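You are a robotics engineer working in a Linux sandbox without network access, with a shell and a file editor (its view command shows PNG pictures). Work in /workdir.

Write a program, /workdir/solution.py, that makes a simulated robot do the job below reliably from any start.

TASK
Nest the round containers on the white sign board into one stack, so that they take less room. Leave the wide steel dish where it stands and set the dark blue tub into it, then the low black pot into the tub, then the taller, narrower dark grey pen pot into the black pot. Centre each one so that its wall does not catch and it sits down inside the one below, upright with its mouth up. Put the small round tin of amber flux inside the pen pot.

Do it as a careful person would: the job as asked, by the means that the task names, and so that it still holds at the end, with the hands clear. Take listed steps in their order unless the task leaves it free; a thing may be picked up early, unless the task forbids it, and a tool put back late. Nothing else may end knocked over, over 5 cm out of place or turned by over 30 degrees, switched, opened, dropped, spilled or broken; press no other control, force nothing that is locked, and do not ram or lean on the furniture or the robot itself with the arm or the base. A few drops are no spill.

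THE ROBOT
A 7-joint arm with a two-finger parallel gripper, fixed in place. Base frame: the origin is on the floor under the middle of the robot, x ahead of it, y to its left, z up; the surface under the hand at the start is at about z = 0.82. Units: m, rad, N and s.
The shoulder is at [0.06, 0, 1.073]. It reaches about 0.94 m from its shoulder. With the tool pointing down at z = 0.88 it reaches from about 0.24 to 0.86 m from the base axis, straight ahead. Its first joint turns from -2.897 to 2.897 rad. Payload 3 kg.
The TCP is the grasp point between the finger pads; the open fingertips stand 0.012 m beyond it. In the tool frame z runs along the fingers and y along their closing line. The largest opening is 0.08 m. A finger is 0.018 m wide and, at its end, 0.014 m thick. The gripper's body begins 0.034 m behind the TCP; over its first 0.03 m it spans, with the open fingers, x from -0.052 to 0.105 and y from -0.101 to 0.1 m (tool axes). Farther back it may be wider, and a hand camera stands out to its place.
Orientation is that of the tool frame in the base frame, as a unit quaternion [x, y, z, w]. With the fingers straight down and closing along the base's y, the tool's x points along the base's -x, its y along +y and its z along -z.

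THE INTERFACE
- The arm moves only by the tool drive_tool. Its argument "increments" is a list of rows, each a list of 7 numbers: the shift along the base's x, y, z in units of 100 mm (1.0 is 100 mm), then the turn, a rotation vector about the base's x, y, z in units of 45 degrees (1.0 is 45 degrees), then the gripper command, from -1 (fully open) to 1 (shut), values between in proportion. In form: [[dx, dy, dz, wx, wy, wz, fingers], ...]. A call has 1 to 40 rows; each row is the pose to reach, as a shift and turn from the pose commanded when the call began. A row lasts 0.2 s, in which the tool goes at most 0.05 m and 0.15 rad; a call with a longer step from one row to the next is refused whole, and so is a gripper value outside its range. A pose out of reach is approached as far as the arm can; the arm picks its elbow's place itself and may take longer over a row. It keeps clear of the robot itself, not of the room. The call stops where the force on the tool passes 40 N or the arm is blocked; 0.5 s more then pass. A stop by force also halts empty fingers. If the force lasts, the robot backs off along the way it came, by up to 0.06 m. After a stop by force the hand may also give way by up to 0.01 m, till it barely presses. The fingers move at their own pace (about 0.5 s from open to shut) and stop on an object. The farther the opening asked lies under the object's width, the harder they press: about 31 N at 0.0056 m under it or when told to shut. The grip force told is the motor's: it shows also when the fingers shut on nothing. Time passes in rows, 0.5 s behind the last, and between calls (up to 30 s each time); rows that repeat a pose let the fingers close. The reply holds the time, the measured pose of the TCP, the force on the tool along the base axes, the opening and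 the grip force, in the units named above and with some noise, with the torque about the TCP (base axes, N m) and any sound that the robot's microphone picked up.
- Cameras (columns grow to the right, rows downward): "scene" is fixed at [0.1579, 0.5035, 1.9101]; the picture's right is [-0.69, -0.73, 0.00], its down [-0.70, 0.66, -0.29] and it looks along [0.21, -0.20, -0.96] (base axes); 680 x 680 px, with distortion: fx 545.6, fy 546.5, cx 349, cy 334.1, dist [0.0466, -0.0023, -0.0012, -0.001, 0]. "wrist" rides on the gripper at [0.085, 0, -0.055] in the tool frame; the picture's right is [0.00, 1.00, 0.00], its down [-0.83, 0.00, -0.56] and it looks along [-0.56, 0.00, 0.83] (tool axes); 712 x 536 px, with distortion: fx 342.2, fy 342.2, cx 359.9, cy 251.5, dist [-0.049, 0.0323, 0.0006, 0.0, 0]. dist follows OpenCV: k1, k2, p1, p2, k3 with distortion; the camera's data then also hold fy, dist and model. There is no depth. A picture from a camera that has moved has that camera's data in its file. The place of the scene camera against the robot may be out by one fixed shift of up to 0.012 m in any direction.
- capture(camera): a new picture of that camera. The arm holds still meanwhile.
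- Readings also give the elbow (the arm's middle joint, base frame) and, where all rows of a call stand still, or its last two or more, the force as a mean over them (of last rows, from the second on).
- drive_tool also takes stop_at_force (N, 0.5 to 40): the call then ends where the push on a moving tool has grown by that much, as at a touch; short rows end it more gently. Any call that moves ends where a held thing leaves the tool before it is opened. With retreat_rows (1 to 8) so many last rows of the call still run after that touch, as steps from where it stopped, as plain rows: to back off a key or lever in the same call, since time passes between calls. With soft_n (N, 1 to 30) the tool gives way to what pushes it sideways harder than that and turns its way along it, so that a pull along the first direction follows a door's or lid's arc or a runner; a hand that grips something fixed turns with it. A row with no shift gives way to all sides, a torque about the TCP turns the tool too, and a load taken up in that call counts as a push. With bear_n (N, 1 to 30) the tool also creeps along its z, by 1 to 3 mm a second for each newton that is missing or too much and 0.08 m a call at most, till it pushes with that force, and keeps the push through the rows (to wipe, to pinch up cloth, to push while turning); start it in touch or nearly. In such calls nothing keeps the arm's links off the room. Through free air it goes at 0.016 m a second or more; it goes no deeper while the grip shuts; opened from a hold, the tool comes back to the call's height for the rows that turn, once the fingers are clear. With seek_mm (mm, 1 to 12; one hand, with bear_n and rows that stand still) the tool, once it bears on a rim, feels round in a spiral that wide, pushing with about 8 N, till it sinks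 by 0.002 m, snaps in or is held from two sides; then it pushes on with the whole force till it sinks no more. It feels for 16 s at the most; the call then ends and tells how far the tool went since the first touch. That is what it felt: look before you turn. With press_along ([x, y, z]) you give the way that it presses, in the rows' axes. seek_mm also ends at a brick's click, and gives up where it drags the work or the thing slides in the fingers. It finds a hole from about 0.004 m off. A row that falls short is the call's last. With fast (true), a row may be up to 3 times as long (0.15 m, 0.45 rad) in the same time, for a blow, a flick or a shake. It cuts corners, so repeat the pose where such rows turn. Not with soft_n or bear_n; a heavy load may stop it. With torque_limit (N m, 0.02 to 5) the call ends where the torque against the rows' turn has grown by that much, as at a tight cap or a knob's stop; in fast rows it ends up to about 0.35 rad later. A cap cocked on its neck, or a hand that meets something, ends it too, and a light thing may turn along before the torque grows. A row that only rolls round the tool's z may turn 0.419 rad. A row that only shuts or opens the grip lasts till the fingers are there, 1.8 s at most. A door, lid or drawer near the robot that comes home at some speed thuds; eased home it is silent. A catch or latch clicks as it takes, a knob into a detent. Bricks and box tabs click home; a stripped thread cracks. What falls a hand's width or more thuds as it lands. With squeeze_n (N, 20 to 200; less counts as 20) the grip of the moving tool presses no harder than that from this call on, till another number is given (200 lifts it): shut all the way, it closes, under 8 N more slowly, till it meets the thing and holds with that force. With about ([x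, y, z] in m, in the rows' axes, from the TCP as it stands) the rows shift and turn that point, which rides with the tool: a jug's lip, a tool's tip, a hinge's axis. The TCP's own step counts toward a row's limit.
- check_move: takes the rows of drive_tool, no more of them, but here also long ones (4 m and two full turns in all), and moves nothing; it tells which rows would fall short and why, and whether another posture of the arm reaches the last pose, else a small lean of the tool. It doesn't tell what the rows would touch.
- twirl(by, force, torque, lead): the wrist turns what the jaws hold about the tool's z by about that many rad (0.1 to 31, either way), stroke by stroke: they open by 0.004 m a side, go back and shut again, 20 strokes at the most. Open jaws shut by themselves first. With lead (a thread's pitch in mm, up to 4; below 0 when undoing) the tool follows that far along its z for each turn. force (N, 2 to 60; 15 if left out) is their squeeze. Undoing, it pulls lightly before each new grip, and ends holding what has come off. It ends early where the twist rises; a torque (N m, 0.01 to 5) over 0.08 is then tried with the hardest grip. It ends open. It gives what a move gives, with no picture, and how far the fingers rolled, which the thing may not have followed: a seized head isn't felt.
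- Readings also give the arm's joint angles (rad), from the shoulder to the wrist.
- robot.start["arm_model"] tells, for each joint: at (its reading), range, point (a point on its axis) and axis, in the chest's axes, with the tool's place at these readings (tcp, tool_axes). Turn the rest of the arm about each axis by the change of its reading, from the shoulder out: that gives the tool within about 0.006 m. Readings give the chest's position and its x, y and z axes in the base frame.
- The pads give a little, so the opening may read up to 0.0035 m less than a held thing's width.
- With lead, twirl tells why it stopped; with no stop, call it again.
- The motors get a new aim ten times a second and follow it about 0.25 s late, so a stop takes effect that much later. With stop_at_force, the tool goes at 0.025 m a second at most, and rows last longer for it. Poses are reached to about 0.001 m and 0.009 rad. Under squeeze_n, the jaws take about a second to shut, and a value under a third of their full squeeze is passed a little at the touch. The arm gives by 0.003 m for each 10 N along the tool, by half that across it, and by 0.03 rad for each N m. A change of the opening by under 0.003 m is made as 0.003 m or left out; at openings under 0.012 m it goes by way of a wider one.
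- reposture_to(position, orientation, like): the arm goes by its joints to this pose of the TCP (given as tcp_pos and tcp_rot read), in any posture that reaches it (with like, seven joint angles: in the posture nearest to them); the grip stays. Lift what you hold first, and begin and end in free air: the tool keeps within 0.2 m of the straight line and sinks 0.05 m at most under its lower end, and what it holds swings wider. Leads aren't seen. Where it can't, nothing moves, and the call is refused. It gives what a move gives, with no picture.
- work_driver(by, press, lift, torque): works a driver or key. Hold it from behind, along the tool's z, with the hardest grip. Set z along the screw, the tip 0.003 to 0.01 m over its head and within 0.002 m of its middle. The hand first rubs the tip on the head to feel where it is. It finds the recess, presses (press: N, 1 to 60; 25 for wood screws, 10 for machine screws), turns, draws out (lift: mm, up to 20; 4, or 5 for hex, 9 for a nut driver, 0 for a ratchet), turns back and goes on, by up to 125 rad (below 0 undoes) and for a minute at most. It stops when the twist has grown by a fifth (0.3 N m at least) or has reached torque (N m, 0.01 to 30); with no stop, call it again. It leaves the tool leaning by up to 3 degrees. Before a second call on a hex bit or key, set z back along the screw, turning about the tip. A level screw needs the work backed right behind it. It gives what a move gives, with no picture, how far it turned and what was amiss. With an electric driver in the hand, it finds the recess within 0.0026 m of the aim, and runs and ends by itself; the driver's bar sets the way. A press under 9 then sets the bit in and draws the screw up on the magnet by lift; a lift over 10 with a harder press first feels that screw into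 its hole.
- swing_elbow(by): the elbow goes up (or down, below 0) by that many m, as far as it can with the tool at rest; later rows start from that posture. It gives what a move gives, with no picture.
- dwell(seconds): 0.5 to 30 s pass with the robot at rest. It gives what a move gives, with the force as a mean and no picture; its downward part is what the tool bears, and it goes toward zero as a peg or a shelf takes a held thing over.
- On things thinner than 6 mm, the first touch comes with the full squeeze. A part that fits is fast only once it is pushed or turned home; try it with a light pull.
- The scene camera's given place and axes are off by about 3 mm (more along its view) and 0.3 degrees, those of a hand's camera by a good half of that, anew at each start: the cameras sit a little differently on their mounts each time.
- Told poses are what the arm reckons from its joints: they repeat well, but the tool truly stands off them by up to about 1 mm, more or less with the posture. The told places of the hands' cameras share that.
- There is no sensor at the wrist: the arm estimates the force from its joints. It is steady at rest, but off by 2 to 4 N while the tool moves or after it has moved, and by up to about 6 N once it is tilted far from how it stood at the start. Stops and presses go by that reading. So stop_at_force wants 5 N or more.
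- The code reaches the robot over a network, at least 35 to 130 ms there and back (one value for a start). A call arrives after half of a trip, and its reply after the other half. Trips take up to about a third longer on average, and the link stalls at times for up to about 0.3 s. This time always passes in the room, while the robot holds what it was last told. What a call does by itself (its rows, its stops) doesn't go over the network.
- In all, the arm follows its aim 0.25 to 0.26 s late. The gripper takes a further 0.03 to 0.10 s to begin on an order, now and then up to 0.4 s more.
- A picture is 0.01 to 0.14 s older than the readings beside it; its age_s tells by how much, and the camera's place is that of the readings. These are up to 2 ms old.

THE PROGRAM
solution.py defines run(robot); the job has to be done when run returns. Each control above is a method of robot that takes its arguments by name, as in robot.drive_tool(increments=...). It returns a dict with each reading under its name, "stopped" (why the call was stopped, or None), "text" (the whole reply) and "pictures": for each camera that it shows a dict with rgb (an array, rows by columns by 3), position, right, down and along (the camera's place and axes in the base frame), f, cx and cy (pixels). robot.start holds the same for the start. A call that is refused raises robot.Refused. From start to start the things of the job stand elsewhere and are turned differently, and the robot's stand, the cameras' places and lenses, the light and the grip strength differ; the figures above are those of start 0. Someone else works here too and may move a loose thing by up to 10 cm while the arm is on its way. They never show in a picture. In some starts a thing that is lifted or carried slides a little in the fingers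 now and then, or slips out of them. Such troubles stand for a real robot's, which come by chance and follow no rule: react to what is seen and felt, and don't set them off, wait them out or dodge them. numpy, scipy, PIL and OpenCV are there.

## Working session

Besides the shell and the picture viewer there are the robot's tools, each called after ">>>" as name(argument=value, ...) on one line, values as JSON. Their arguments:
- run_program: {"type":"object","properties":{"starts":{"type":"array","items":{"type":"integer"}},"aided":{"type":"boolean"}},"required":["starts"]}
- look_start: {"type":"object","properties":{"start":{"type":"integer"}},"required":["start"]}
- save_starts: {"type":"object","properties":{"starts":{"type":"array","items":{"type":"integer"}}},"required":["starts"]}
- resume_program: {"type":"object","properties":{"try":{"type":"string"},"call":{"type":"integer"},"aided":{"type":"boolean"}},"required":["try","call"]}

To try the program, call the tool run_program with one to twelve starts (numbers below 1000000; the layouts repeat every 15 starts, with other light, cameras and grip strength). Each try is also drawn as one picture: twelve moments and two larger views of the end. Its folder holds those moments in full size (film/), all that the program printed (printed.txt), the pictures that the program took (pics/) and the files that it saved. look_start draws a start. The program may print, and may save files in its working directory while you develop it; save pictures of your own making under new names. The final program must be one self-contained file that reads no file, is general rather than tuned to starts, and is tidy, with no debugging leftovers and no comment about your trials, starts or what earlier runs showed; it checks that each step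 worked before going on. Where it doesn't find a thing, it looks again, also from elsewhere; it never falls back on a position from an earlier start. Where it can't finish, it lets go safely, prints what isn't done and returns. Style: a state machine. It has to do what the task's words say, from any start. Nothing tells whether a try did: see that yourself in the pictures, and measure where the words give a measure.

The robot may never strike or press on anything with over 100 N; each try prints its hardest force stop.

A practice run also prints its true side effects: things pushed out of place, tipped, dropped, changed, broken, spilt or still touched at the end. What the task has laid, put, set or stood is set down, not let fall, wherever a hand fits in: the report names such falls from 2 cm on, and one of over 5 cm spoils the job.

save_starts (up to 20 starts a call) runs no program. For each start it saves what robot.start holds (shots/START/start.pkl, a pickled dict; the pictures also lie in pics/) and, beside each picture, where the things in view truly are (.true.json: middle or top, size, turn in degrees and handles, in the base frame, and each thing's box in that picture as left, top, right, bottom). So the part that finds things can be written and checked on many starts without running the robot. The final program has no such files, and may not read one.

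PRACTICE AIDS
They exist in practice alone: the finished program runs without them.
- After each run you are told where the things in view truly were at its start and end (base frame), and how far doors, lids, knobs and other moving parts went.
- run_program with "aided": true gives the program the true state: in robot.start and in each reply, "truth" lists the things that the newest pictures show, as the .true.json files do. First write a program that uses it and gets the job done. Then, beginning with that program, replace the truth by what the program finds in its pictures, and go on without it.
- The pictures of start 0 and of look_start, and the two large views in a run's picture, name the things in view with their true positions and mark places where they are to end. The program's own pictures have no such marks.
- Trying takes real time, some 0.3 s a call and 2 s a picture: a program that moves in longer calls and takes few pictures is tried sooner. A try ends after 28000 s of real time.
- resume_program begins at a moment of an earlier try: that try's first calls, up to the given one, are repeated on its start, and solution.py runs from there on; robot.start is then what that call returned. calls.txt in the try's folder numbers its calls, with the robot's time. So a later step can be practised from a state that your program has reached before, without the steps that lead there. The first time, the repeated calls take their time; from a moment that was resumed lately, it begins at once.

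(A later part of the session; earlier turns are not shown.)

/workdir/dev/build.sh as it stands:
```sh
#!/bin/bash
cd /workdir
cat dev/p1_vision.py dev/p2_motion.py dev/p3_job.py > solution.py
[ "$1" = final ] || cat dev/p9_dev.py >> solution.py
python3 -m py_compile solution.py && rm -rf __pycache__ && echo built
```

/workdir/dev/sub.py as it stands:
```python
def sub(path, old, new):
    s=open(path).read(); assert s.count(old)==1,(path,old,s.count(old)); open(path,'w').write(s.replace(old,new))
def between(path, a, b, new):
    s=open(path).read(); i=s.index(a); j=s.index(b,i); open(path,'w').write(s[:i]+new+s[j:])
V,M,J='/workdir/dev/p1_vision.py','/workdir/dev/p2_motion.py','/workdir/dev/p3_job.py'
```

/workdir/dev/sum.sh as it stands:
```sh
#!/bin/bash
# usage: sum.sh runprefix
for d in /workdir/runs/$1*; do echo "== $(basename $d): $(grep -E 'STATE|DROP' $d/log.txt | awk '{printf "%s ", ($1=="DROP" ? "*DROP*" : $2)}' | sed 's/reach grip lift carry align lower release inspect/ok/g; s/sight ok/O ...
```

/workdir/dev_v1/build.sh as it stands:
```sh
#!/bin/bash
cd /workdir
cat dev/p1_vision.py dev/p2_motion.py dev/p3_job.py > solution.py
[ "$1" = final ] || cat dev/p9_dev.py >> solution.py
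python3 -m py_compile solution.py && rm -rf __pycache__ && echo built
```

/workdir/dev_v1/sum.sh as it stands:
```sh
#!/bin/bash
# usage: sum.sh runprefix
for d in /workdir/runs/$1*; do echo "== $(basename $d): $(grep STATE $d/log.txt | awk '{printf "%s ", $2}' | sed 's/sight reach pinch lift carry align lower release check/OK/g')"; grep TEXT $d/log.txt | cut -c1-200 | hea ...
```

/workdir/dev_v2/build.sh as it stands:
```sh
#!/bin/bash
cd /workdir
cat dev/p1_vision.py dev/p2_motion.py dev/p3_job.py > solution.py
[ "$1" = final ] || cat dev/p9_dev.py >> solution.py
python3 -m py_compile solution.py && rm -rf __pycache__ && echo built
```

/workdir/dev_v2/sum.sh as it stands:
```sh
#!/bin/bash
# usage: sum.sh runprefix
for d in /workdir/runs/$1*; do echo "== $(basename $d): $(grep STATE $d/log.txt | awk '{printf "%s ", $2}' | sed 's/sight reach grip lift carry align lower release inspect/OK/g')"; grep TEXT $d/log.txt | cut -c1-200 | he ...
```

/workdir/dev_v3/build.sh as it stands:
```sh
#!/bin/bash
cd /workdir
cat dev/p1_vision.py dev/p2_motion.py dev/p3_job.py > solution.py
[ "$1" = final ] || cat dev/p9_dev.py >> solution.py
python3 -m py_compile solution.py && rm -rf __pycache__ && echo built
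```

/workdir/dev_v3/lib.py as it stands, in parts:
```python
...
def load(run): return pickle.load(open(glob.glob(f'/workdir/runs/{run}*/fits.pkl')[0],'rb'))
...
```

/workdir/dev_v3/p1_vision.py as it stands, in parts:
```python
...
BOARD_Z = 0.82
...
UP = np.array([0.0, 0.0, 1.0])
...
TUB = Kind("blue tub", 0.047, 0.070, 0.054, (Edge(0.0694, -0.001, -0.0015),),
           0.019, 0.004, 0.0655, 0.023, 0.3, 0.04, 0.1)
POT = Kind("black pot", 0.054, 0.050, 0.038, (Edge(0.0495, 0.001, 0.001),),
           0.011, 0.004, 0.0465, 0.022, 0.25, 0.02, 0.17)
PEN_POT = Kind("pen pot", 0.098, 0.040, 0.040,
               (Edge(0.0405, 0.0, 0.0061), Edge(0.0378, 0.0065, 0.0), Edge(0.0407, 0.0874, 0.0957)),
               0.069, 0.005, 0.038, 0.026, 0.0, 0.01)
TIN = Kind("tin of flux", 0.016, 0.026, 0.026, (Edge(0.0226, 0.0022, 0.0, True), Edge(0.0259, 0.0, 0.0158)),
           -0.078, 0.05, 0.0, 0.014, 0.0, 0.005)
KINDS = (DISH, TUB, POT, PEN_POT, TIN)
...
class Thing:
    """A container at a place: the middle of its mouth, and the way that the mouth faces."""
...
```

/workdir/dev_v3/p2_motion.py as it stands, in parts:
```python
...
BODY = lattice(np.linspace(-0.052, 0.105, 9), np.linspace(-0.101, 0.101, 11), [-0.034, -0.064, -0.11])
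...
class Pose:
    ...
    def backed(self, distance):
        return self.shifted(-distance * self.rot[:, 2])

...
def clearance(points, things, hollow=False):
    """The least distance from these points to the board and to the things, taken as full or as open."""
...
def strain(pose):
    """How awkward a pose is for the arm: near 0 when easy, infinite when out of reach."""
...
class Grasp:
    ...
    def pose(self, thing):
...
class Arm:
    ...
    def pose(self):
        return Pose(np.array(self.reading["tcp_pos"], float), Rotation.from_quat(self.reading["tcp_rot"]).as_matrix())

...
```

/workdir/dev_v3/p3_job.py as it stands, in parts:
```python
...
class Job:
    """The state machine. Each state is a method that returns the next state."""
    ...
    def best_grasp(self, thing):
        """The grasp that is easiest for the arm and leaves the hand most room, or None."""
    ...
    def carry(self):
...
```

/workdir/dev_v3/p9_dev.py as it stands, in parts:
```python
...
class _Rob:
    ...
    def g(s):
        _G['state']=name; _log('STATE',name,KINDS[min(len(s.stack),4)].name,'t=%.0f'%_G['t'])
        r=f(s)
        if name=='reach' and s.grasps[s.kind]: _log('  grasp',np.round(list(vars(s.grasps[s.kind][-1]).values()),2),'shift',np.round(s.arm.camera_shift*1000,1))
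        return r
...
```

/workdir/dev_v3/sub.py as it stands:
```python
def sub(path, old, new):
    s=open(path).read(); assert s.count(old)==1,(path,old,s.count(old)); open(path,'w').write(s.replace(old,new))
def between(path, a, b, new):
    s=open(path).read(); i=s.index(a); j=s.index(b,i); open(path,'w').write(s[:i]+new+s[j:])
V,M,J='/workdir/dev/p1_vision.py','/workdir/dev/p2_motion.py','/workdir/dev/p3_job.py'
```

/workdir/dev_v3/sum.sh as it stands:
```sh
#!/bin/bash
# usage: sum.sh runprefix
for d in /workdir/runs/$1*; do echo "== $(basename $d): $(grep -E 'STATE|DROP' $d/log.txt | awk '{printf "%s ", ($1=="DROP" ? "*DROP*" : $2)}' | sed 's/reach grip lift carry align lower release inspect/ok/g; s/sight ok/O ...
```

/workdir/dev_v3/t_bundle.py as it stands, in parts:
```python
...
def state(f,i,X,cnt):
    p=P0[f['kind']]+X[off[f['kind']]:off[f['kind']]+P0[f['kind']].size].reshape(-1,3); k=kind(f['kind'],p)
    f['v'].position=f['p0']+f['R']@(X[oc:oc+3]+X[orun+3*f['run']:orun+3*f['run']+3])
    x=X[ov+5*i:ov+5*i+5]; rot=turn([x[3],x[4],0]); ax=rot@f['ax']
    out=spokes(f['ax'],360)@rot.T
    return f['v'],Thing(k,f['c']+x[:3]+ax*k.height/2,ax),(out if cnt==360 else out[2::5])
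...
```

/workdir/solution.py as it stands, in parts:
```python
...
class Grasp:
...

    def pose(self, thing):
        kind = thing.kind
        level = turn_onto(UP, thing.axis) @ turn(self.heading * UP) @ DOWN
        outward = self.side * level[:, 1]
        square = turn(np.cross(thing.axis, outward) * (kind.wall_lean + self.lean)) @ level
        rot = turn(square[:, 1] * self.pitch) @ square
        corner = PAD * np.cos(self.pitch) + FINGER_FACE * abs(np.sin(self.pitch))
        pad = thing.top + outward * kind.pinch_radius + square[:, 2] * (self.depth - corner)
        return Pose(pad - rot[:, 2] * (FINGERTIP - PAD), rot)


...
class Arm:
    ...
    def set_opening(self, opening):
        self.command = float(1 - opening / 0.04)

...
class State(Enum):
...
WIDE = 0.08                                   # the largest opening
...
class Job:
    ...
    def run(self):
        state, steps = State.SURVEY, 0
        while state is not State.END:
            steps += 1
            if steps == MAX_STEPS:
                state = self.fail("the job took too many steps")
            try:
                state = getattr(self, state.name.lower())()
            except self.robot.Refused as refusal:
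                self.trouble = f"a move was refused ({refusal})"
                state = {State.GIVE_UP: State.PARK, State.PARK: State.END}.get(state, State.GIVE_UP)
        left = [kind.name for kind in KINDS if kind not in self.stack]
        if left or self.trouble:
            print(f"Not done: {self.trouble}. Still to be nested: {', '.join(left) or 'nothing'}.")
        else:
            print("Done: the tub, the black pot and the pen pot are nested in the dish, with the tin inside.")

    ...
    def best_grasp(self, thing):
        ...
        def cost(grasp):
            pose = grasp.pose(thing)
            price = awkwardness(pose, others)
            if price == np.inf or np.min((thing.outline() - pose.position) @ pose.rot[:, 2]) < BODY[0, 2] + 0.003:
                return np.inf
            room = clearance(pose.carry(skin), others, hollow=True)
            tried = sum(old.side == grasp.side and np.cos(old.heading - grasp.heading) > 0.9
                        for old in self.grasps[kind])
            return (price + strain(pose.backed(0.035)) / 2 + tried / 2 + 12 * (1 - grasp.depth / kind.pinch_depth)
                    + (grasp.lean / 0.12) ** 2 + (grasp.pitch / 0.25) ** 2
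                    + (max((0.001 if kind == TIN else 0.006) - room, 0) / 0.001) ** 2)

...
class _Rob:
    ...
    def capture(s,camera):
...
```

```bash
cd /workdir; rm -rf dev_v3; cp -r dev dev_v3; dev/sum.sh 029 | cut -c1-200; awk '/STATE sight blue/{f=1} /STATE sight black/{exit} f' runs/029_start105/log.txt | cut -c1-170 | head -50
```

```text
== 029_start100: survey OK OK OK OK park 
== 029_start101: survey OK OK OK OK park 
== 029_start102: survey OK OK OK OK park 
== 029_start103: survey OK OK OK OK park 
== 029_start104: survey OK OK OK OK park 
== 029_start105: survey OK OK ok OK sight reach rec OK park 
== 029_start106: survey OK OK OK OK park 
== 029_start107: survey OK OK OK sight reach grip lift rec OK park 
  STOP stopped in row 4: the held thing left the tool; the commanded pose is now the measured one
== 029_start108: survey OK OK OK OK park 
== 029_start109: survey OK OK OK OK park 
== 029_start110: survey OK OK ok OK OK park 
== 029_start111: survey OK OK OK OK park 
STATE sight blue tub t=9
   mv n=8  p=[0.6364, 0.2004, 0.967] w=0.0799 F=[-1.8, -1.5, 1.7] q=[0.87, 0.35, -0.58, 1.94, 0.23, 0.92, -0.15] 
  FIT#1 sight blue tub sup=0.99 top=[0.6358 0.2114 0.8664] tilt=0.5 d=[ 0.8  0.4 -0.6] 
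STATE reach blue tub t=14
   mv n=4  p=[0.6502, 0.1311, 0.9173] w=0.0243 F=[-1.0, 1.3, 1.4] q=[0.59, 0.42, -0.47, 1.97, 0.65, 0.92, -0.46] 
   mv n=2  p=[0.6491, 0.1388, 0.8891] w=0.0243 F=[0.0, -0.1, 2.2] q=[0.59, 0.47, -0.45, 1.97, 0.69, 0.86, -0.47] 
  FIT#2 reach blue tub sup=0.94 top=[0.6363 0.2113 0.8673] tilt=0.3 d=[ 0.5 -0.2  0.9] 
  grasp [ 0.17 -1.    0.02  0.    0.  ] shift [-1.7 -0.8  0.2]
STATE grip blue tub t=18
   mv n=1  p=[0.6481, 0.1419, 0.883] w=0.0243 F=[-0.4, 0.7, 1.6] q=[0.59, 0.47, -0.44, 1.98, 0.68, 0.84, -0.47] 
   mv n=7 7 p=[0.6467, 0.1503, 0.8565] w=0.0243 F=[-1.9, -0.2, 2.9] q=[0.58, 0.53, -0.41, 1.97, 0.73, 0.8, -0.51] 
   mv n=3  p=[0.6467, 0.1503, 0.8562] w=0.0030 F=[-1.6, -0.2, 3.0] q=[0.58, 0.53, -0.41, 1.97, 0.73, 0.8, -0.51] 
STATE lift blue tub t=22
   mv n=4  p=[0.6473, 0.1505, 0.8818] w=0.0030 F=[-0.5, 1.2, 1.7] q=[0.61, 0.48, -0.45, 1.98, 0.7, 0.84, -0.48] 
  FIT#3 lift blue tub sup=0.72 top=[0.6367 0.2118 0.8974] tilt=5.8 d=[0.5 0.1 5. ] 
  FIT#4 lift blue tub sup=0.78 top=[0.6331 0.2101 0.8963] tilt=8.4 d=[-3.1 -1.7  3.9] 
STATE carry blue tub t=24
   mv n=5  p=[0.647, 0.15, 0.9634] w=0.0030 F=[-1.5, 1.3, 1.3] q=[0.64, 0.34, -0.49, 1.96, 0.57, 0.96, -0.36] 
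   mv n=8  p=[0.4653, 0.0713, 0.9765] w=0.0030 F=[-1.2, 0.6, 0.3] q=[0.68, -0.28, -0.53, 2.59, -0.13, 0.85, -0.39] 
   mv n=1  p=[0.4655, 0.0716, 0.9767] w=0.0030 F=[-1.8, 0.6, 0.1] q=[0.68, -0.28, -0.52, 2.6, -0.13, 0.84, -0.38] 
STATE align blue tub t=29
  FIT#5 align blue tub sup=0.93 top=[0.4245 0.1184 0.9761] tilt=6.4 d=[-0.1 -1.1  0. ] 
  FIT#6 align blue tub sup=0.93 top=[0.4245 0.1184 0.9761] tilt=6.4 d=[-0.1 -1.1  0. ] 
  FIT#7 align steel dish sup=0.95 top=[0.4258 0.1167 0.8627] tilt=1.6 d=[-0.1 -0.1 -0.4] 
   mv n=5  p=[0.4654, 0.071, 0.9347] w=0.0030 F=[-0.9, -0.4, 1.8] q=[0.7, -0.18, -0.56, 2.64, -0.07, 0.7, -0.45] 
  FIT#8 align blue tub sup=0.93 top=[0.4246 0.1177 0.9348] tilt=5.7 d=[0.3 0.1 0. ] 
  FIT#9 align blue tub sup=0.93 top=[0.4246 0.1177 0.9348] tilt=5.7 d=[0.3 0.1 0. ] 
  FIT#10 align steel dish sup=1.00 top=[0.4259 0.117  0.8628] tilt=1.8 d=[0.1 0.3 0.1] 
   mv n=1  p=[0.4651, 0.0724, 0.9347] w=0.0030 F=[-0.9, -0.5, 1.4] q=[0.7, -0.18, -0.55, 2.64, -0.07, 0.7, -0.46] 
STATE lower blue tub t=32
   mv n=8 6 p=[0.4654, 0.0723, 0.8949] w=0.0030 F=[-0.3, 0.0, 0.3] q=[0.72, -0.07, -0.57, 2.66, 0.04, 0.57, -0.54] 
   mv n=7 6 p=[0.4656, 0.0722, 0.8856] w=0.0030 F=[-0.7, -0.7, 1.4] q=[0.73, -0.03, -0.56, 2.66, 0.08, 0.55, -0.56] 
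STATE release blue tub t=36
   mv n=3  p=[0.4656, 0.0722, 0.8857] w=0.0189 F=[-0.7, -0.5, 1.8] q=[0.73, -0.03, -0.56, 2.66, 0.08, 0.55, -0.56] 
   mv n=5  p=[0.4674, 0.0703, 0.9259] w=0.0189 F=[-0.1, -0.6, 0.1] q=[0.69, -0.15, -0.55, 2.64, -0.04, 0.67, -0.48] 
STATE inspect blue tub t=39
   mv n=1  p=[0.4671, 0.0699, 0.9393] w=0.0799 F=[-0.3, 0.3, 0.8] q=[0.68, -0.19, -0.54, 2.63, -0.06, 0.71, -0.46] 
   mv n=4  p=[0.4264, 0.1172, 0.9825] w=0.0799 F=[-0.2, 0.0, 0.5] q=[0.65, -0.39, -0.36, 2.71, -0.19, 0.81, 0.15] 
  FIT#11 inspect blue tub sup=0.94 top=[0.4242 0.116  0.8816] tilt=1.5 d=[-1.5 -0.5 -0.2] 
```

View /workdir/runs/029_start105/film.png

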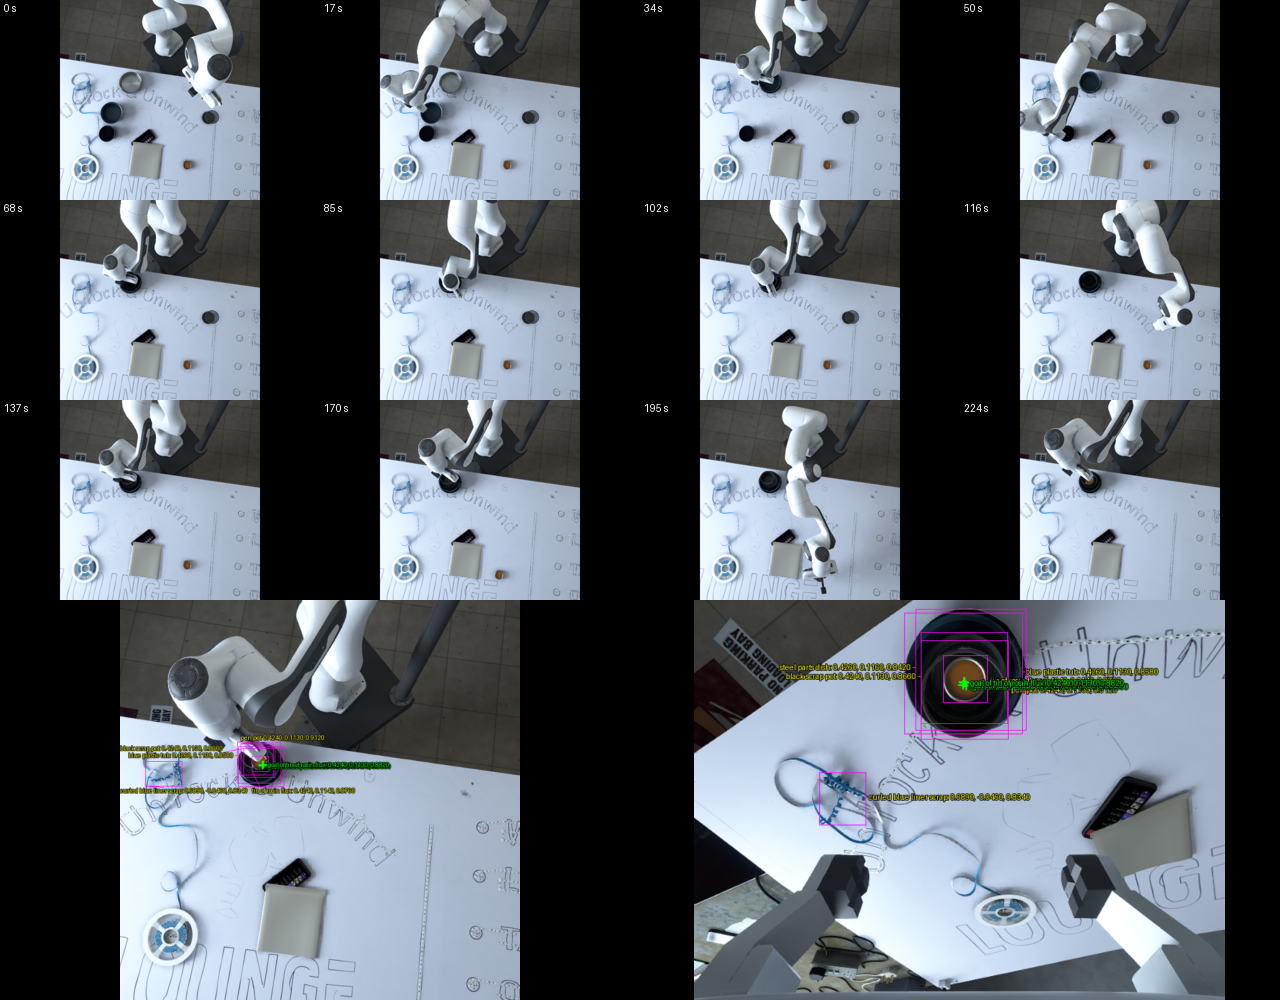

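```bash
cd /workdir; for s in 105 110; do echo "--$s"; awk '/STATE align black/{f=1} /STATE reach black/{if(f)exit} f' runs/029_start$s/log.txt | sed 's/ q=\[[^]]*\]//' | cut -c1-140 | head -24; done; echo; for s in 100 101 102 103 104 106 107 108 109 111; do grep "FIT.*inspect black" runs/029_start$s/log.txt | head -1 | cut -c1-110; done;  awk '/STATE grip tin/{f=1} /STATE inspect tin/{if(f)exit} f' runs/029_start107/log.txt | sed 's/ q=\[[^]]*\]//' | cut -c1-170
```

```text
--105
STATE align black pot t=62
  FIT#16 align black pot sup=0.88 top=[0.4226 0.1185 0.9808] tilt=9.6 d=[ 0.2 -0.5 -0.2] 
  FIT#17 align black pot sup=0.88 top=[0.4226 0.1185 0.9808] tilt=9.6 d=[ 0.2 -0.5 -0.2] 
  FIT#18 align blue tub sup=0.82 top=[0.4251 0.1153 0.8811] tilt=1.9 d=[ 0.9 -0.7 -0.5] 
   mv n=2  p=[0.4485, 0.0839, 0.9603] w=0.0046 F=[-1.0, 0.8, 2.0] 
  FIT#19 align black pot sup=0.89 top=[0.4215 0.1193 0.9614] tilt=9.7 d=[-0.   0.2  0.2] 
  FIT#20 align black pot sup=0.89 top=[0.4215 0.1193 0.9614] tilt=9.7 d=[-0.   0.2  0.2] 
  FIT#21 align blue tub sup=0.86 top=[0.425  0.1154 0.8812] tilt=2.4 d=[-0.1  0.2  0.1] 
   mv n=1  p=[0.4494, 0.0835, 0.9596] w=0.0046 F=[-1.6, -0.2, 2.2] 
STATE lower black pot t=65
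   mv n=11 6 p=[0.4499, 0.0842, 0.9053] w=0.0046 F=[-1.4, 0.5, 1.6] 
   mv n=7 6 p=[0.4495, 0.0836, 0.8964] w=0.0046 F=[-0.8, 0.7, 4.5] 
STATE release black pot t=70
   mv n=3  p=[0.4494, 0.0838, 0.8954] w=0.0186 F=[-0.9, 0.8, 2.0] 
   mv n=5  p=[0.448, 0.0837, 0.9356] w=0.0186 F=[-0.3, -0.4, 0.5] 
STATE inspect black pot t=73
   mv n=1  p=[0.4485, 0.0841, 0.9502] w=0.0799 F=[-0.7, 0.4, 1.1] 
   mv n=4  p=[0.4247, 0.1156, 0.9926] w=0.0799 F=[0.2, 0.3, 1.4] 
  FIT#22 inspect black pot sup=0.50 top=[0.4269 0.115  0.8943] tilt=1.1 d=[ 2.1 -0.   2.2] 
  FIT#23 inspect black pot sup=0.85 top=[0.4247 0.1002 0.8933] tilt=0.6 d=[-2.2  5.2  1.2] 
--110
STATE align black pot t=64
  FIT#16 align black pot sup=0.93 top=[0.1798 0.4996 0.9828] tilt=9.9 d=[-0.3 -0.3  0.4] 
  FIT#17 align black pot sup=0.93 top=[0.1798 0.4996 0.9829] tilt=9.9 d=[-0.2 -0.4  0.4] 
  FIT#18 align blue tub sup=0.89 top=[0.1832 0.4981 0.8814] tilt=1.0 d=[ 0.  -0.  -0.1] 
   mv n=3  p=[0.2133, 0.4726, 0.9587] w=0.0030 F=[-0.3, 0.0, 0.8] 
  FIT#19 align black pot sup=0.93 top=[0.1802 0.5018 0.9609] tilt=9.7 d=[ 0.3  0.  -0.2] 
  FIT#20 align black pot sup=0.93 top=[0.1802 0.5018 0.9609] tilt=9.7 d=[ 0.3  0.  -0.2] 
  FIT#21 align blue tub sup=0.91 top=[0.1834 0.4983 0.8811] tilt=1.2 d=[ 0.1  0.2 -0.2] 
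   mv n=1  p=[0.2128, 0.4717, 0.9585] w=0.0030 F=[-0.6, -0.4, 0.5] 
STATE lower black pot t=66
   mv n=11 6 p=[0.2126, 0.4717, 0.9042] w=0.0030 F=[-0.4, 0.4, 1.2] 
   mv n=7 6 p=[0.2133, 0.4724, 0.8957] w=0.0030 F=[-0.5, 0.5, 3.5] 
STATE release black pot t=71
   mv n=3  p=[0.2131, 0.4724, 0.8943] w=0.0189 F=[-0.5, 0.8, 1.4] 
   mv n=5  p=[0.2119, 0.4723, 0.934] w=0.0189 F=[-0.5, 0.1, -0.1] 
STATE inspect black pot t=74
   mv n=1  p=[0.2115, 0.4724, 0.9517] w=0.0801 F=[-0.2, 0.5, 0.0] 
   mv n=5  p=[0.1831, 0.4984, 0.9918] w=0.0801 F=[-0.3, 0.0, 0.4] 
  FIT#22 inspect black pot sup=0.86 top=[0.1768 0.5065 0.8925] tilt=1.4 d=[-6.7  8.3  0.4] 

  FIT#22 inspect black pot sup=0.88 top=[ 0.4062 -0.0339  0.8922] tilt=1.5 d=[-0.4  0.4  1. ] 
  FIT#22 inspect black pot sup=0.96 top=[0.2796 0.208  0.8936] tilt=0.5 d=[ 1.2 -1.   0.7] 
  FIT#22 inspect black pot sup=0.88 top=[ 0.3787 -0.0736  0.8933] tilt=2.8 d=[-1.2  0.8  1. ] 
  FIT#22 inspect black pot sup=0.83 top=[0.3278 0.1916 0.8937] tilt=1.9 d=[-0.5  0.4  1.3] 
  FIT#22 inspect black pot sup=0.69 top=[0.3743 0.356  0.8929] tilt=2.7 d=[-0.2 -0.3  1.2] 
  FIT#25 inspect black pot sup=0.81 top=[0.2657 0.2907 0.8926] tilt=1.6 d=[ 0.2 -0.1  1.3] 
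  FIT#25 inspect black pot sup=0.85 top=[0.35   0.2306 0.8936] tilt=1.0 d=[-0.2  1.1  0.6] 
  FIT#22 inspect black pot sup=0.85 top=[0.3315 0.3373 0.8922] tilt=1.5 d=[0.4 2.  1.3] 
  FIT#22 inspect black pot sup=0.89 top=[0.3298 0.4145 0.8932] tilt=1.7 d=[ 3.2 -1.1  1.4] 
  FIT#22 inspect black pot sup=0.85 top=[0.3865 0.3593 0.8919] tilt=1.3 d=[ 0.4  2.1 -0.2] 
STATE grip tin of flux t=125
   mv n=1  p=[0.2382, 0.7043, 0.853] w=0.0701 F=[0.5, -1.0, 0.4] 
   mv n=5 7 p=[0.2386, 0.7037, 0.8334] w=0.0701 F=[1.2, 1.6, 2.4] 
   mv n=3  p=[0.2386, 0.7036, 0.8334] w=0.0514 F=[1.1, 1.4, 2.4] 
STATE lift tin of flux t=129
   mv n=4  p=[0.2384, 0.7035, 0.8584] w=0.0120 F=[0.9, -1.1, 1.0] STOP stopped in row 4: the held thing left the tool; the commanded pose is now the measured one
STATE recover tin of flux t=130
   mv n=3  p=[0.2384, 0.7034, 0.8583] w=0.0701 F=[0.9, -1.3, 1.0] 
   mv n=5  p=[0.2391, 0.7031, 0.8983] w=0.0701 F=[-1.0, -0.6, 1.0] 
```

```bash
cd /workdir; cat > dev/t_far.py <<'E'
exec(open('/workdir/dev/lib.py').read()); exec(open('/workdir/dev/p3_job.py').read())
j=Job.__new__(Job); j.seen={}; j.grasps={k:[] for k in KINDS}
for k in (TIN,POT,PEN_POT,TUB):
  for span in ((0.87,0.9,0.92,0.94,0.96,0.98) if k in(TIN,POT) else (0.2,0.25,0.85,0.92)):
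    th=Thing(k,np.array([0.06+span,0,BOARD_Z+k.height]),UP); t=time.time(); g=j.best_grasp(th)
    if g:
        p=g.pose(th); print(k.name,span,np.round(list(vars(g).values()),3),'strain %.1f %.1f'%(strain(p),strain(p.backed(g.depth+0.042))),'body gap %.3f'%clearance(p.carry(BODY),[]),'%.1fs'%(time.time()-t))
    else: print(k.name,span,None)
E
python3 dev/t_far.py; for r in 027_start43 029_start105; do awk '/STATE sight tin/{f=1} f' runs/$r/log.txt | grep -E "grasp|FIT.*(sight|reach)|TEXT" | cut -c1-150; done
```

```text
tin of flux 0.87 [2.967 0.    0.014 0.48  0.   ] strain 1.7 0.7 body gap 0.023 1.3s
tin of flux 0.9 [3.142 0.    0.014 0.64  0.   ] strain 4.1 3.0 body gap 0.013 1.2s
tin of flux 0.92 None
tin of flux 0.94 None
tin of flux 0.96 None
tin of flux 0.98 None
black pot 0.87 [1.571 1.    0.022 0.    0.   ] strain 0.4 0.1 body gap 0.052 0.6s
black pot 0.9 [1.571 1.    0.022 0.    0.14 ] strain 1.0 0.1 body gap 0.038 0.3s
black pot 0.92 [1.571 1.    0.022 0.    0.21 ] strain 2.4 0.1 body gap 0.031 0.3s
black pot 0.94 [1.571 1.    0.017 0.    0.35 ] strain 2.8 1.2 body gap 0.021 0.3s
black pot 0.96 None
black pot 0.98 None
pen pot 0.2 [ 1.571 -1.     0.026  0.     0.35 ] strain 3.5 1.0 body gap 0.082 0.3s
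pen pot 0.25 [ 1.571 -1.     0.026  0.     0.14 ] strain 3.2 1.4 body gap 0.104 0.3s
pen pot 0.85 [1.571 1.    0.026 0.    0.14 ] strain 1.0 0.6 body gap 0.104 0.3s
pen pot 0.92 None
blue tub 0.2 [ 1.571 -1.     0.023  0.     0.07 ] strain 1.8 0.6 body gap 0.032 0.5s
blue tub 0.25 [ 1.396 -1.     0.023  0.     0.07 ] strain 0.2 0.1 body gap 0.032 0.4s
blue tub 0.85 [0.873 1.    0.023 0.    0.   ] strain 0.0 0.0 body gap 0.039 0.3s
blue tub 0.92 [1.571 1.    0.023 0.    0.07 ] strain 1.5 0.1 body gap 0.032 0.3s
  FIT#34 sight tin of flux sup=0.81 top=[0.8211 0.4026 0.8368] tilt=0.4 d=[-0.9  0.6  0.8] err=[-0.9 -0.5  0.8] ttilt=0
  FIT#35 reach tin of flux sup=0.64 top=[0.822  0.4026 0.8373] tilt=1.9 d=[ 0.9 -0.   0.5] err=[-0.2 -0.6  1.3] ttilt=0
  grasp [3.67 0.   0.01 0.4  0.  ] shift [-2.6  1.4  3.2]
   TEXT ['heard: thud']
  FIT#44 sight tin of flux sup=0.83 top=[0.5058 0.2884 0.8357] tilt=1.1 d=[-0.1 -0.2 -0.3] err=[-0.1 -0.7 -0.3] ttilt=0
  FIT#45 reach tin of flux sup=0.70 top=[0.5059 0.2892 0.8356] tilt=0.3 d=[ 0.1  0.8 -0.1] err=[-0.1  0.2 -0.4] ttilt=0
  grasp [0.52 0.   0.01 0.08 0.  ] shift [-2.6  1.4  3.2]
  FIT#45 sight tin of flux sup=0.75 top=[0.4424 0.7588 0.8355] tilt=1.2 d=[-0.6 -0.2 -0.5] 
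  FIT#46 reach tin of flux sup=0.00 top=[0.4425 0.7588 0.8356] tilt=1.2 d=[ 0.1 -0.1  0. ] 
  grasp [4.19 0.   0.01 0.32 0.  ] shift [-2.2 -0.8  0.3]
  FIT#49 sight tin of flux sup=0.69 top=[0.5172 0.7748 0.8357] tilt=1.9 d=[-0.8 -0.2 -0.3] 
  FIT#50 reach tin of flux sup=0.76 top=[0.5179 0.7736 0.8364] tilt=2.1 d=[ 0.7 -1.2  0.7] 
  grasp [4.19 0.   0.01 0.64 0.  ] shift [-2.2 -0.8  0.3]
   TEXT ['heard: thud']
```

```bash
cd /workdir; cat > dev/t_moves.py <<'E'
import glob,re,numpy as np
seen=set()
for d in sorted(glob.glob('/workdir/runs/0*/log.txt')):
    s=int(d.split('start')[1].split('/')[0].split('_')[0]); first={}; last={}; gripped=set(); st=''
    for l in open(d):
        m=re.match(r'STATE (\w+) (.*?) t=',l)
        if m:
            st=m.group(1)
            if st=='grip': gripped.add(m.group(2))
        if 'TRUE' in l:
            for n,x,y in re.findall(r'(steel dish|blue tub|black pot|pen pot|tin of flux) \[([-\d.]+), ([-\d.]+)',l):
                if n not in gripped: first.setdefault(n,(float(x),float(y))); last[n]=(float(x),float(y))
        m=re.match(r'\s+FIT#\d+ sight (.*?) sup=([\d.]+) top=\[\s*([-\d.]+)\s+([-\d.]+)',l)
        if m and s>=100 and float(m.group(2))>.6 and m.group(1) not in gripped:
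            p=(float(m.group(3)),float(m.group(4))); first.setdefault(m.group(1),p); last[m.group(1)]=p
    for n in first:
        a,b=np.array(first[n]),np.array(last[n])
        if np.linalg.norm(a-b)>0.02 and (s,n) not in seen and not(n=='steel dish'):
            seen.add((s,n)); sp=lambda p:np.hypot(p[0]-.06,p[1])
            print(d.split('/')[3],n,'moved %.3f span %.3f -> %.3f'%(np.linalg.norm(a-b),sp(a),sp(b)),(b-a).round(3))
E
python3 dev/t_moves.py; python3 - <<'E'
import json,numpy as np
for i in range(15):
    T=json.load(open(f'/workdir/shots/{i}/pics/000_scene.true.json'))['things']
    print(i,[round(float(np.hypot(t['centre'][0]-.06,t['centre'][1])),2) for n in('tub','scrap pot','pen pot','tin of') for t in T if n in t['name']],end='; ')
E
```

```text
013_start0 blue tub moved 0.230 span 0.614 -> 0.385 [-0.211 -0.091]
013_start0 black pot moved 0.361 span 0.735 -> 0.379 [-0.307 -0.19 ]
013_start0 pen pot moved 0.565 span 0.616 -> 0.379 [ 0.275 -0.493]
013_start0 tin of flux moved 0.638 span 0.850 -> 0.381 [-0.021 -0.638]
013_start1 blue tub moved 0.336 span 0.447 -> 0.355 [-0.24   0.235]
013_start1 black pot moved 0.461 span 0.757 -> 0.353 [-0.452 -0.092]
013_start1 pen pot moved 0.185 span 0.535 -> 0.353 [-0.14  -0.121]
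013_start2 blue tub moved 0.225 span 0.492 -> 0.368 [-0.19  0.12]
013_start2 black pot moved 0.415 span 0.779 -> 0.371 [-0.382 -0.162]
013_start2 pen pot moved 0.338 span 0.557 -> 0.370 [ 0.139 -0.308]
013_start2 tin of flux moved 0.487 span 0.727 -> 0.371 [ 0.111 -0.474]
013_start3 blue tub moved 0.232 span 0.514 -> 0.434 [-0.194  0.128]
013_start3 black pot moved 0.473 span 0.882 -> 0.430 [-0.427 -0.204]
013_start3 pen pot moved 0.265 span 0.585 -> 0.431 [ 0.127 -0.233]
013_start3 tin of flux moved 0.432 span 0.840 -> 0.434 [-0.082 -0.424]
013_start4 blue tub moved 0.300 span 0.660 -> 0.492 [-0.294  0.061]
013_start4 black pot moved 0.222 span 0.700 -> 0.492 [-0.186 -0.121]
013_start4 pen pot moved 0.244 span 0.578 -> 0.492 [ 0.186 -0.158]
013_start4 tin of flux moved 0.562 span 0.868 -> 0.492 [ 0.334 -0.452]
013_start5 blue tub moved 0.249 span 0.446 -> 0.514 [-0.179  0.173]
013_start5 black pot moved 0.485 span 0.839 -> 0.515 [-0.478 -0.085]
013_start5 pen pot moved 0.226 span 0.695 -> 0.515 [ 0.114 -0.195]
013_start5 tin of flux moved 0.303 span 0.811 -> 0.514 [-0.144 -0.267]
022_start16 tin of flux moved 0.058 span 0.849 -> 0.803 [ 0.012 -0.057]
023_start17 tin of flux moved 0.096 span 0.727 -> 0.648 [ 0.03  -0.091]
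024_start28 tin of flux moved 0.075 span 0.862 -> 0.836 [-0.058  0.047]
026_start40 tin of flux moved 0.052 span 0.806 -> 0.772 [-0.02  -0.048]
026_start43 tin of flux moved 0.095 span 0.862 -> 0.907 [ 0.076 -0.057]
027_start46 tin of flux moved 0.065 span 0.849 -> 0.788 [-0.005 -0.065]
029_start105 tin of flux moved 0.076 span 0.850 -> 0.900 [0.075 0.016]
0 [0.61, 0.73, 0.62, 0.85]; 1 [0.45, 0.76, 0.53, 0.85]; 2 [0.49, 0.78, 0.56, 0.73]; 3 [0.51, 0.88, 0.58, 0.84]; 4 [0.66, 0.7, 0.58, 0.87]; 5 [0.45, 0.84, 0.7, 0.81]; 6 [0.57, 0.78, 0.33, 0.86]; 7 [0.42, 0.78, 0.65, 0.86]; 8 [0.55, 0.72, 0.44, 0.68]; 9 [0.42, 0.6, 0.59, 0.78]; 10 [0.51, 0.64, 0.35, 0.81]; 11 [0.38, 0.54, 0.69, 0.85]; 12 [0.55, 0.83, 0.63, 0.72]; 13 [0.34, 0.78, 0.67, 0.86]; 14 [0.45, 0.74, 0.56, 0.7]; 
```

```bash
cd /workdir; sed -i 's/for k in (TIN,POT,PEN_POT,TUB):/for k in (TIN,):/; s/(0.87,0.9,0.92,0.94,0.96,0.98)/np.arange(0.898,0.92,0.003).round(3)/' dev/t_far.py; python3 dev/t_far.py; tail -7 runs/026_start43/calls.txt | cut -c1-110
cat > dev/p7_resume.py <<'E'


# ======================= practice-only: begin with the stack built =======================
def _survey(s):
    s.arm.set_opening(WIDE)
    for k,z in zip(KINDS[:4],(.863,.882,.893,.962)): s.seen[k]=Thing(k,np.array([*STACK_XY,z]),UP)
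    s.stack=list(KINDS[:4]); s.seen[TIN]=Thing(TIN,np.array([*TIN_XY,.836]),UP)
    return State.INSPECT
Job.survey=_survey
_init=Job.__init__
def _ini(s,robot):
    st=dict(robot.r.start); st['pictures']={'scene':robot.r.capture(camera='scene')['pictures']['scene']}
    if 'tcp_pos' not in st: st.update({k:v for k,v in robot.r.dwell(seconds=0.5).items() if k!='pictures'})
    robot.start=st; _init(s,robot)
Job.__init__=_ini
E
dev/build.sh; echo "STACK_XY=(.326,.19); TIN_XY=(.822,.403)" >> solution.py; cat dev/p7_resume.py >> solution.py
```

```text
tin of flux 0.898 [2.967 0.    0.014 0.64  0.   ] strain 3.7 2.4 body gap 0.013 0.6s
tin of flux 0.901 [2.793 0.    0.014 0.72  0.   ] strain 3.8 2.0 body gap 0.008 0.6s
tin of flux 0.904 [2.967 0.    0.014 0.72  0.   ] strain 4.7 4.1 body gap 0.008 0.6s
tin of flux 0.907 [2.793 0.    0.008 0.8   0.   ] strain 4.3 2.5 body gap 0.010 0.6s
tin of flux 0.91 [2.967 0.    0.008 0.8   0.   ] strain 5.8 5.3 body gap 0.010 0.6s
tin of flux 0.913 [3.142 0.    0.008 0.88  0.   ] strain 8.8 7.8 body gap 0.004 0.6s
tin of flux 0.916 None
tin of flux 0.919 None
83 140.1 s drive_tool
84 140.3 s capture
85 141.8 s drive_tool
86 143.4 s drive_tool
87 149.6 s drive_tool
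88 149.8 s capture
89 152.3 s drive_tool
built
```

>>> resume_program(try="026_start43", call=88, aided=true)

```text
start 43: the program ran to its end; ended at 194 s after 26 calls; force stops 0; side effects: none; picture: runs/030_start43/film.png
truly, at the start (base frame, m): blue plastic tub middle [0.378, -0.126, 0.844], turned 117.0 degrees; steel parts dish middle [0.329, 0.191, 0.842], turned 121.0 degrees; black scrap pot middle [0.843, -0.012, 0.847], turned 116.0 degrees; pen pot middle [0.498, 0.505, 0.87], turned -85.0 degrees; tin of rosin flux middle [0.822, 0.403, 0.828], turned 8.0 degrees; curled blue liner scrap middle [0.355, -0.319, 0.834], its own corners [[0.388, -0.392, 0.837], [0.385, -0.289, 0.829], [0.389, -0.287, 0.827], [0.388, -0.387, 0.837]], 66% lying open; self-adhesive light strip middle [0.483, -0.29, 0.829], its own corners [[0.452, -0.295, 0.821], [0.831, -0.155, 0.823], [0.831, -0.155, 0.829], [0.45, -0.3, 0.821]], 98% lying open; blue backing liner middle [0.485, -0.29, 0.829], its own corners [[0.412, -0.279, 0.826], [0.83, -0.154, 0.823], [0.83, -0.154, 0.829], [0.411, -0.283, 0.822]], 99% lying open
truly, at the end (base frame, m): blue plastic tub middle [0.328, 0.191, 0.858], turned -156.0 degrees; steel parts dish middle [0.329, 0.191, 0.842], turned 121.0 degrees; black scrap pot middle [0.326, 0.19, 0.866], turned -124.0 degrees; pen pot middle [0.326, 0.19, 0.913], turned -169.0 degrees; tin of rosin flux middle [0.326, 0.189, 0.876], turned -90.0 degrees; black smartphone middle [0.643, 0.127, 0.825], turned -134.0 degrees; black smartphone side button middle [0.635, 0.082, 0.825], slid to -0.0 (shut 0.0, open 0.001)
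truly, parts that move: black smartphone side button slides from 0 (shut) to 1 (open) mm: -0 at the start, -0 to -0 on the way, -0 at the end
Done: the tub, the black pot and the pen pot are nested in the dish, with the tin inside.
```

```bash
cd /workdir; grep -v "FIT.*lift" runs/030_start43/log.txt | cut -c1-175 | sed -n 1,44p
```

```text
STATE inspect tin of flux t=0
   mv n=1  p=[0.3264, 0.1903, 1.0628] w=0.0800 F=[-0.2, 0.3, -4.0] q=[0.31, -0.72, 0.29, 2.73, 0.21, 1.14, -0.18] 
  TRUE steel dish [0.329, 0.191, 0.842] tilt 1 z [0.819, 0.865] | blue tub [0.328, 0.191, 0.858] tilt 1 z [0.833, 0.884] | black pot [0.326, 0.19, 0.866] tilt 1 z [0.838, 0.89
  FIT#0 inspect tin of flux sup=0.27 top=[0.3274 0.192  0.9777] tilt=1.2 d=[ 1.4  2.  -0.3] err=[-570.7 -154.1  141.7] ttilt=0
  FIT#1 inspect pen pot sup=0.89 top=[0.3259 0.1891 0.9621] tilt=0.3 d=[-0.1 -0.9  0.1] err=[-0.3 -1.   0.1] ttilt=0
STATE sight tin of flux t=151
   mv n=19  p=[0.8446, 0.3198, 0.9453] w=0.0800 F=[1.0, -3.1, -0.1] q=[0.26, 0.9, 0.19, 1.2, -0.24, 0.55, 0.12] 
  FIT#2 sight tin of flux sup=0.78 top=[0.8966 0.3455 0.8361] tilt=0.8 d=[-1.4  0.5  0.1] err=[-1.5 -0.6  0.1] ttilt=0
STATE reach tin of flux t=157
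   mv n=29  p=[0.8618, 0.334, 0.9121] w=0.0699 F=[1.3, -0.9, -6.2] q=[0.04, 1.09, 0.53, 1.14, -1.0, 0.39, -2.54] 
   mv n=2  p=[0.8611, 0.3327, 0.8814] w=0.0699 F=[2.1, -2.3, -4.9] q=[0.05, 1.14, 0.49, 1.11, -1.02, 0.34, -2.51] 
   mv n=3  p=[0.8806, 0.3393, 0.856] w=0.0699 F=[0.1, -3.2, -3.6] q=[0.11, 1.29, 0.52, 0.9, -0.97, 0.39, -2.62] 
  FIT#3 reach tin of flux sup=0.68 top=[0.8979 0.3454 0.838 ] tilt=1.1 d=[ 1.3 -0.1  1.9] err=[-0.2 -0.7  2. ] ttilt=0
  grasp [3.49 0.   0.01 0.72 0.  ] shift [-2.4  1.3  2.4]
STATE grip tin of flux t=167
   mv n=1  p=[0.8862, 0.3423, 0.8544] w=0.0699 F=[1.2, -2.3, -3.6] q=[0.12, 1.34, 0.54, 0.82, -0.94, 0.43, -2.67] 
   mv n=4 7 p=[0.8955, 0.3438, 0.8421] w=0.0699 F=[1.0, -2.1, -2.0] q=[0.17, 1.46, 0.58, 0.63, -0.89, 0.47, -2.78] 
   mv n=3  p=[0.8953, 0.3435, 0.8407] w=0.0510 F=[1.3, -2.7, -1.2] q=[0.17, 1.46, 0.57, 0.62, -0.89, 0.47, -2.78] 
STATE lift tin of flux t=172
   mv n=4  p=[0.8954, 0.3441, 0.8663] w=0.0510 F=[-0.1, -1.1, -5.8] q=[0.14, 1.38, 0.57, 0.72, -0.9, 0.48, -2.75] 
  TRUE tin of flux [0.898, 0.345, 0.854] tilt 0 z [0.846, 0.862]
STATE carry tin of flux t=173
   mv n=1  p=[0.8947, 0.344, 0.8827] w=0.0510 F=[0.7, -0.4, -5.4] q=[0.13, 1.34, 0.57, 0.76, -0.9, 0.48, -2.73] 
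   mv n=21  p=[0.3264, 0.1916, 1.0056] w=0.0510 F=[-1.2, -0.7, -1.3] q=[0.22, -0.42, 0.68, 2.63, -0.35, 1.27, -0.85] 
STATE align tin of flux t=180
  TRUE tin of flux [0.328, 0.189, 0.993] tilt 0 z [0.985, 1.001]
  FIT#6 align tin of flux sup=0.77 top=[0.3274 0.1884 1.0002] tilt=0.8 d=[ 0.9 -0.4 -3.4] err=[-0.6 -0.7 -0.8] ttilt=0
  FIT#7 align tin of flux sup=0.78 top=[0.3274 0.1884 1.0002] tilt=0.9 d=[ 0.9 -0.4 -3.3] err=[-0.6 -0.7 -0.8] ttilt=0
  FIT#8 align pen pot sup=0.69 top=[0.3267 0.1889 0.9623] tilt=0.2 d=[ 0.8 -0.2  0.2] err=[ 0.6 -1.1  0.3] ttilt=0
   mv n=1  p=[0.3259, 0.1922, 1.0043] w=0.0510 F=[-0.8, -1.3, -1.5] q=[0.23, -0.42, 0.67, 2.64, -0.33, 1.25, -0.86] 
STATE lower tin of flux t=182
   mv n=6 5 p=[0.3258, 0.1919, 0.9805] w=0.0510 F=[-0.5, -0.3, -1.3] q=[0.21, -0.37, 0.69, 2.66, -0.36, 1.2, -0.81] 
STATE release tin of flux t=183
   mv n=3  p=[0.3258, 0.1921, 0.9805] w=0.0650 F=[-0.7, 0.4, -1.3] q=[0.21, -0.36, 0.7, 2.65, -0.36, 1.21, -0.81] 
   mv n=5  p=[0.3192, 0.2177, 1.0107] w=0.0650 F=[-0.9, -2.7, -3.2] q=[0.24, -0.38, 0.71, 2.57, -0.33, 1.31, -0.82] 
STATE inspect tin of flux t=186
   mv n=2  p=[0.3198, 0.2175, 1.0313] w=0.0800 F=[1.0, -2.8, -3.6] q=[0.25, -0.41, 0.69, 2.54, -0.31, 1.35, -0.86] 
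   mv n=13  p=[0.3274, 0.1889, 1.0624] w=0.0800 F=[-0.7, 0.5, -3.2] q=[0.17, -0.76, 0.41, 2.72, 0.3, 1.16, -0.26] 
  TRUE tin of flux [0.326, 0.189, 0.876] tilt 0 z [0.867, 0.884]
  FIT#9 inspect tin of flux sup=0.27 top=[0.3213 0.1877 0.9773] tilt=0.3 d=[-5.5 -1.2 -1. ] err=[-4.7 -1.2 93.3] ttilt=0
  FIT#10 inspect pen pot sup=0.89 top=[0.326  0.1888 0.9618] tilt=0.3 d=[-0.7 -0.1 -0.6] err=[-0.2 -1.1 -0.2] ttilt=0
STATE park tin of flux t=191
   mv n=4  p=[0.3871, 0.231, 1.1509] w=0.0800 F=[-1.3, -3.4, -3.6] q=[0.1, -0.55, 0.42, 2.36, 0.23, 1.31, -0.2] 
```

```bash
cd /workdir; cat > /tmp/e.py <<'E'
exec(open('/workdir/dev/sub.py').read())
sub(J,'''            except self.robot.Refused as refusal:
                self.trouble = f"a move was refused ({refusal})"
''','''            except (self.robot.Refused, ValueError, cv2.error) as error:
                self.trouble = f"the step {state.name} broke off ({error})"
''')
sub(J,'''            tried = sum(old.side == grasp.side and np.cos(old.heading - grasp.heading) > 0.9
                        for old in self.grasps[kind])
''','''            tried = sum(grasp.is_like(old) for old in self.grasps[kind])
''')
sub(M,'''    def pose(self, thing):
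        kind = thing.kind
''','''    def is_like(self, other):
        """Whether both put the fingers in about the same places."""
        alike = np.cos(self.heading - other.heading)
        return abs(alike) > 0.9 and alike * self.side * other.side >= 0

    def pose(self, thing):
        kind = thing.kind
''')
E
python3 /tmp/e.py; dev/build.sh final; wc -l solution.py; awk 'length>120{print FILENAME": "FNR": "length}' solution.py; python3 -m pyflakes solution.py 2>&1 | head; python3 - <<'E'
import ast,re,collections
src=open('/workdir/solution.py').read(); t=ast.parse(src)
names=[n.name for n in ast.walk(t) if isinstance(n,(ast.FunctionDef,ast.ClassDef))]+[x.id for n in t.body if isinstance(n,ast.Assign) for tg in n.targets for x in ast.walk(tg) if isinstance(x,ast.Name)]+[a.asname or a.name for n in t.body if isinstance(n,(ast.Import,ast.ImportFrom)) for a in n.names]
print([n for n in names if len(re.findall(r'\b'+n+r'\b',src,re.I))<2])
E
grep -n "open(\|print(\|import " solution.py; dev/build.sh
```

```text
built
1159 solution.py
python3.13: No module named pyflakes
[]
6:from dataclasses import dataclass, field, replace
7:from enum import Enum, auto
8:from itertools import islice
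10:import cv2
11:import numpy as np
12:from scipy.optimize import least_squares
13:from scipy.spatial.transform import Rotation
728:            print(f"Not done: {self.trouble}. Still to be nested: {', '.join(left) or 'nothing'}.")
730:            print("Done: the tub, the black pot and the pen pot are nested in the dish, with the tin inside.")
built
```

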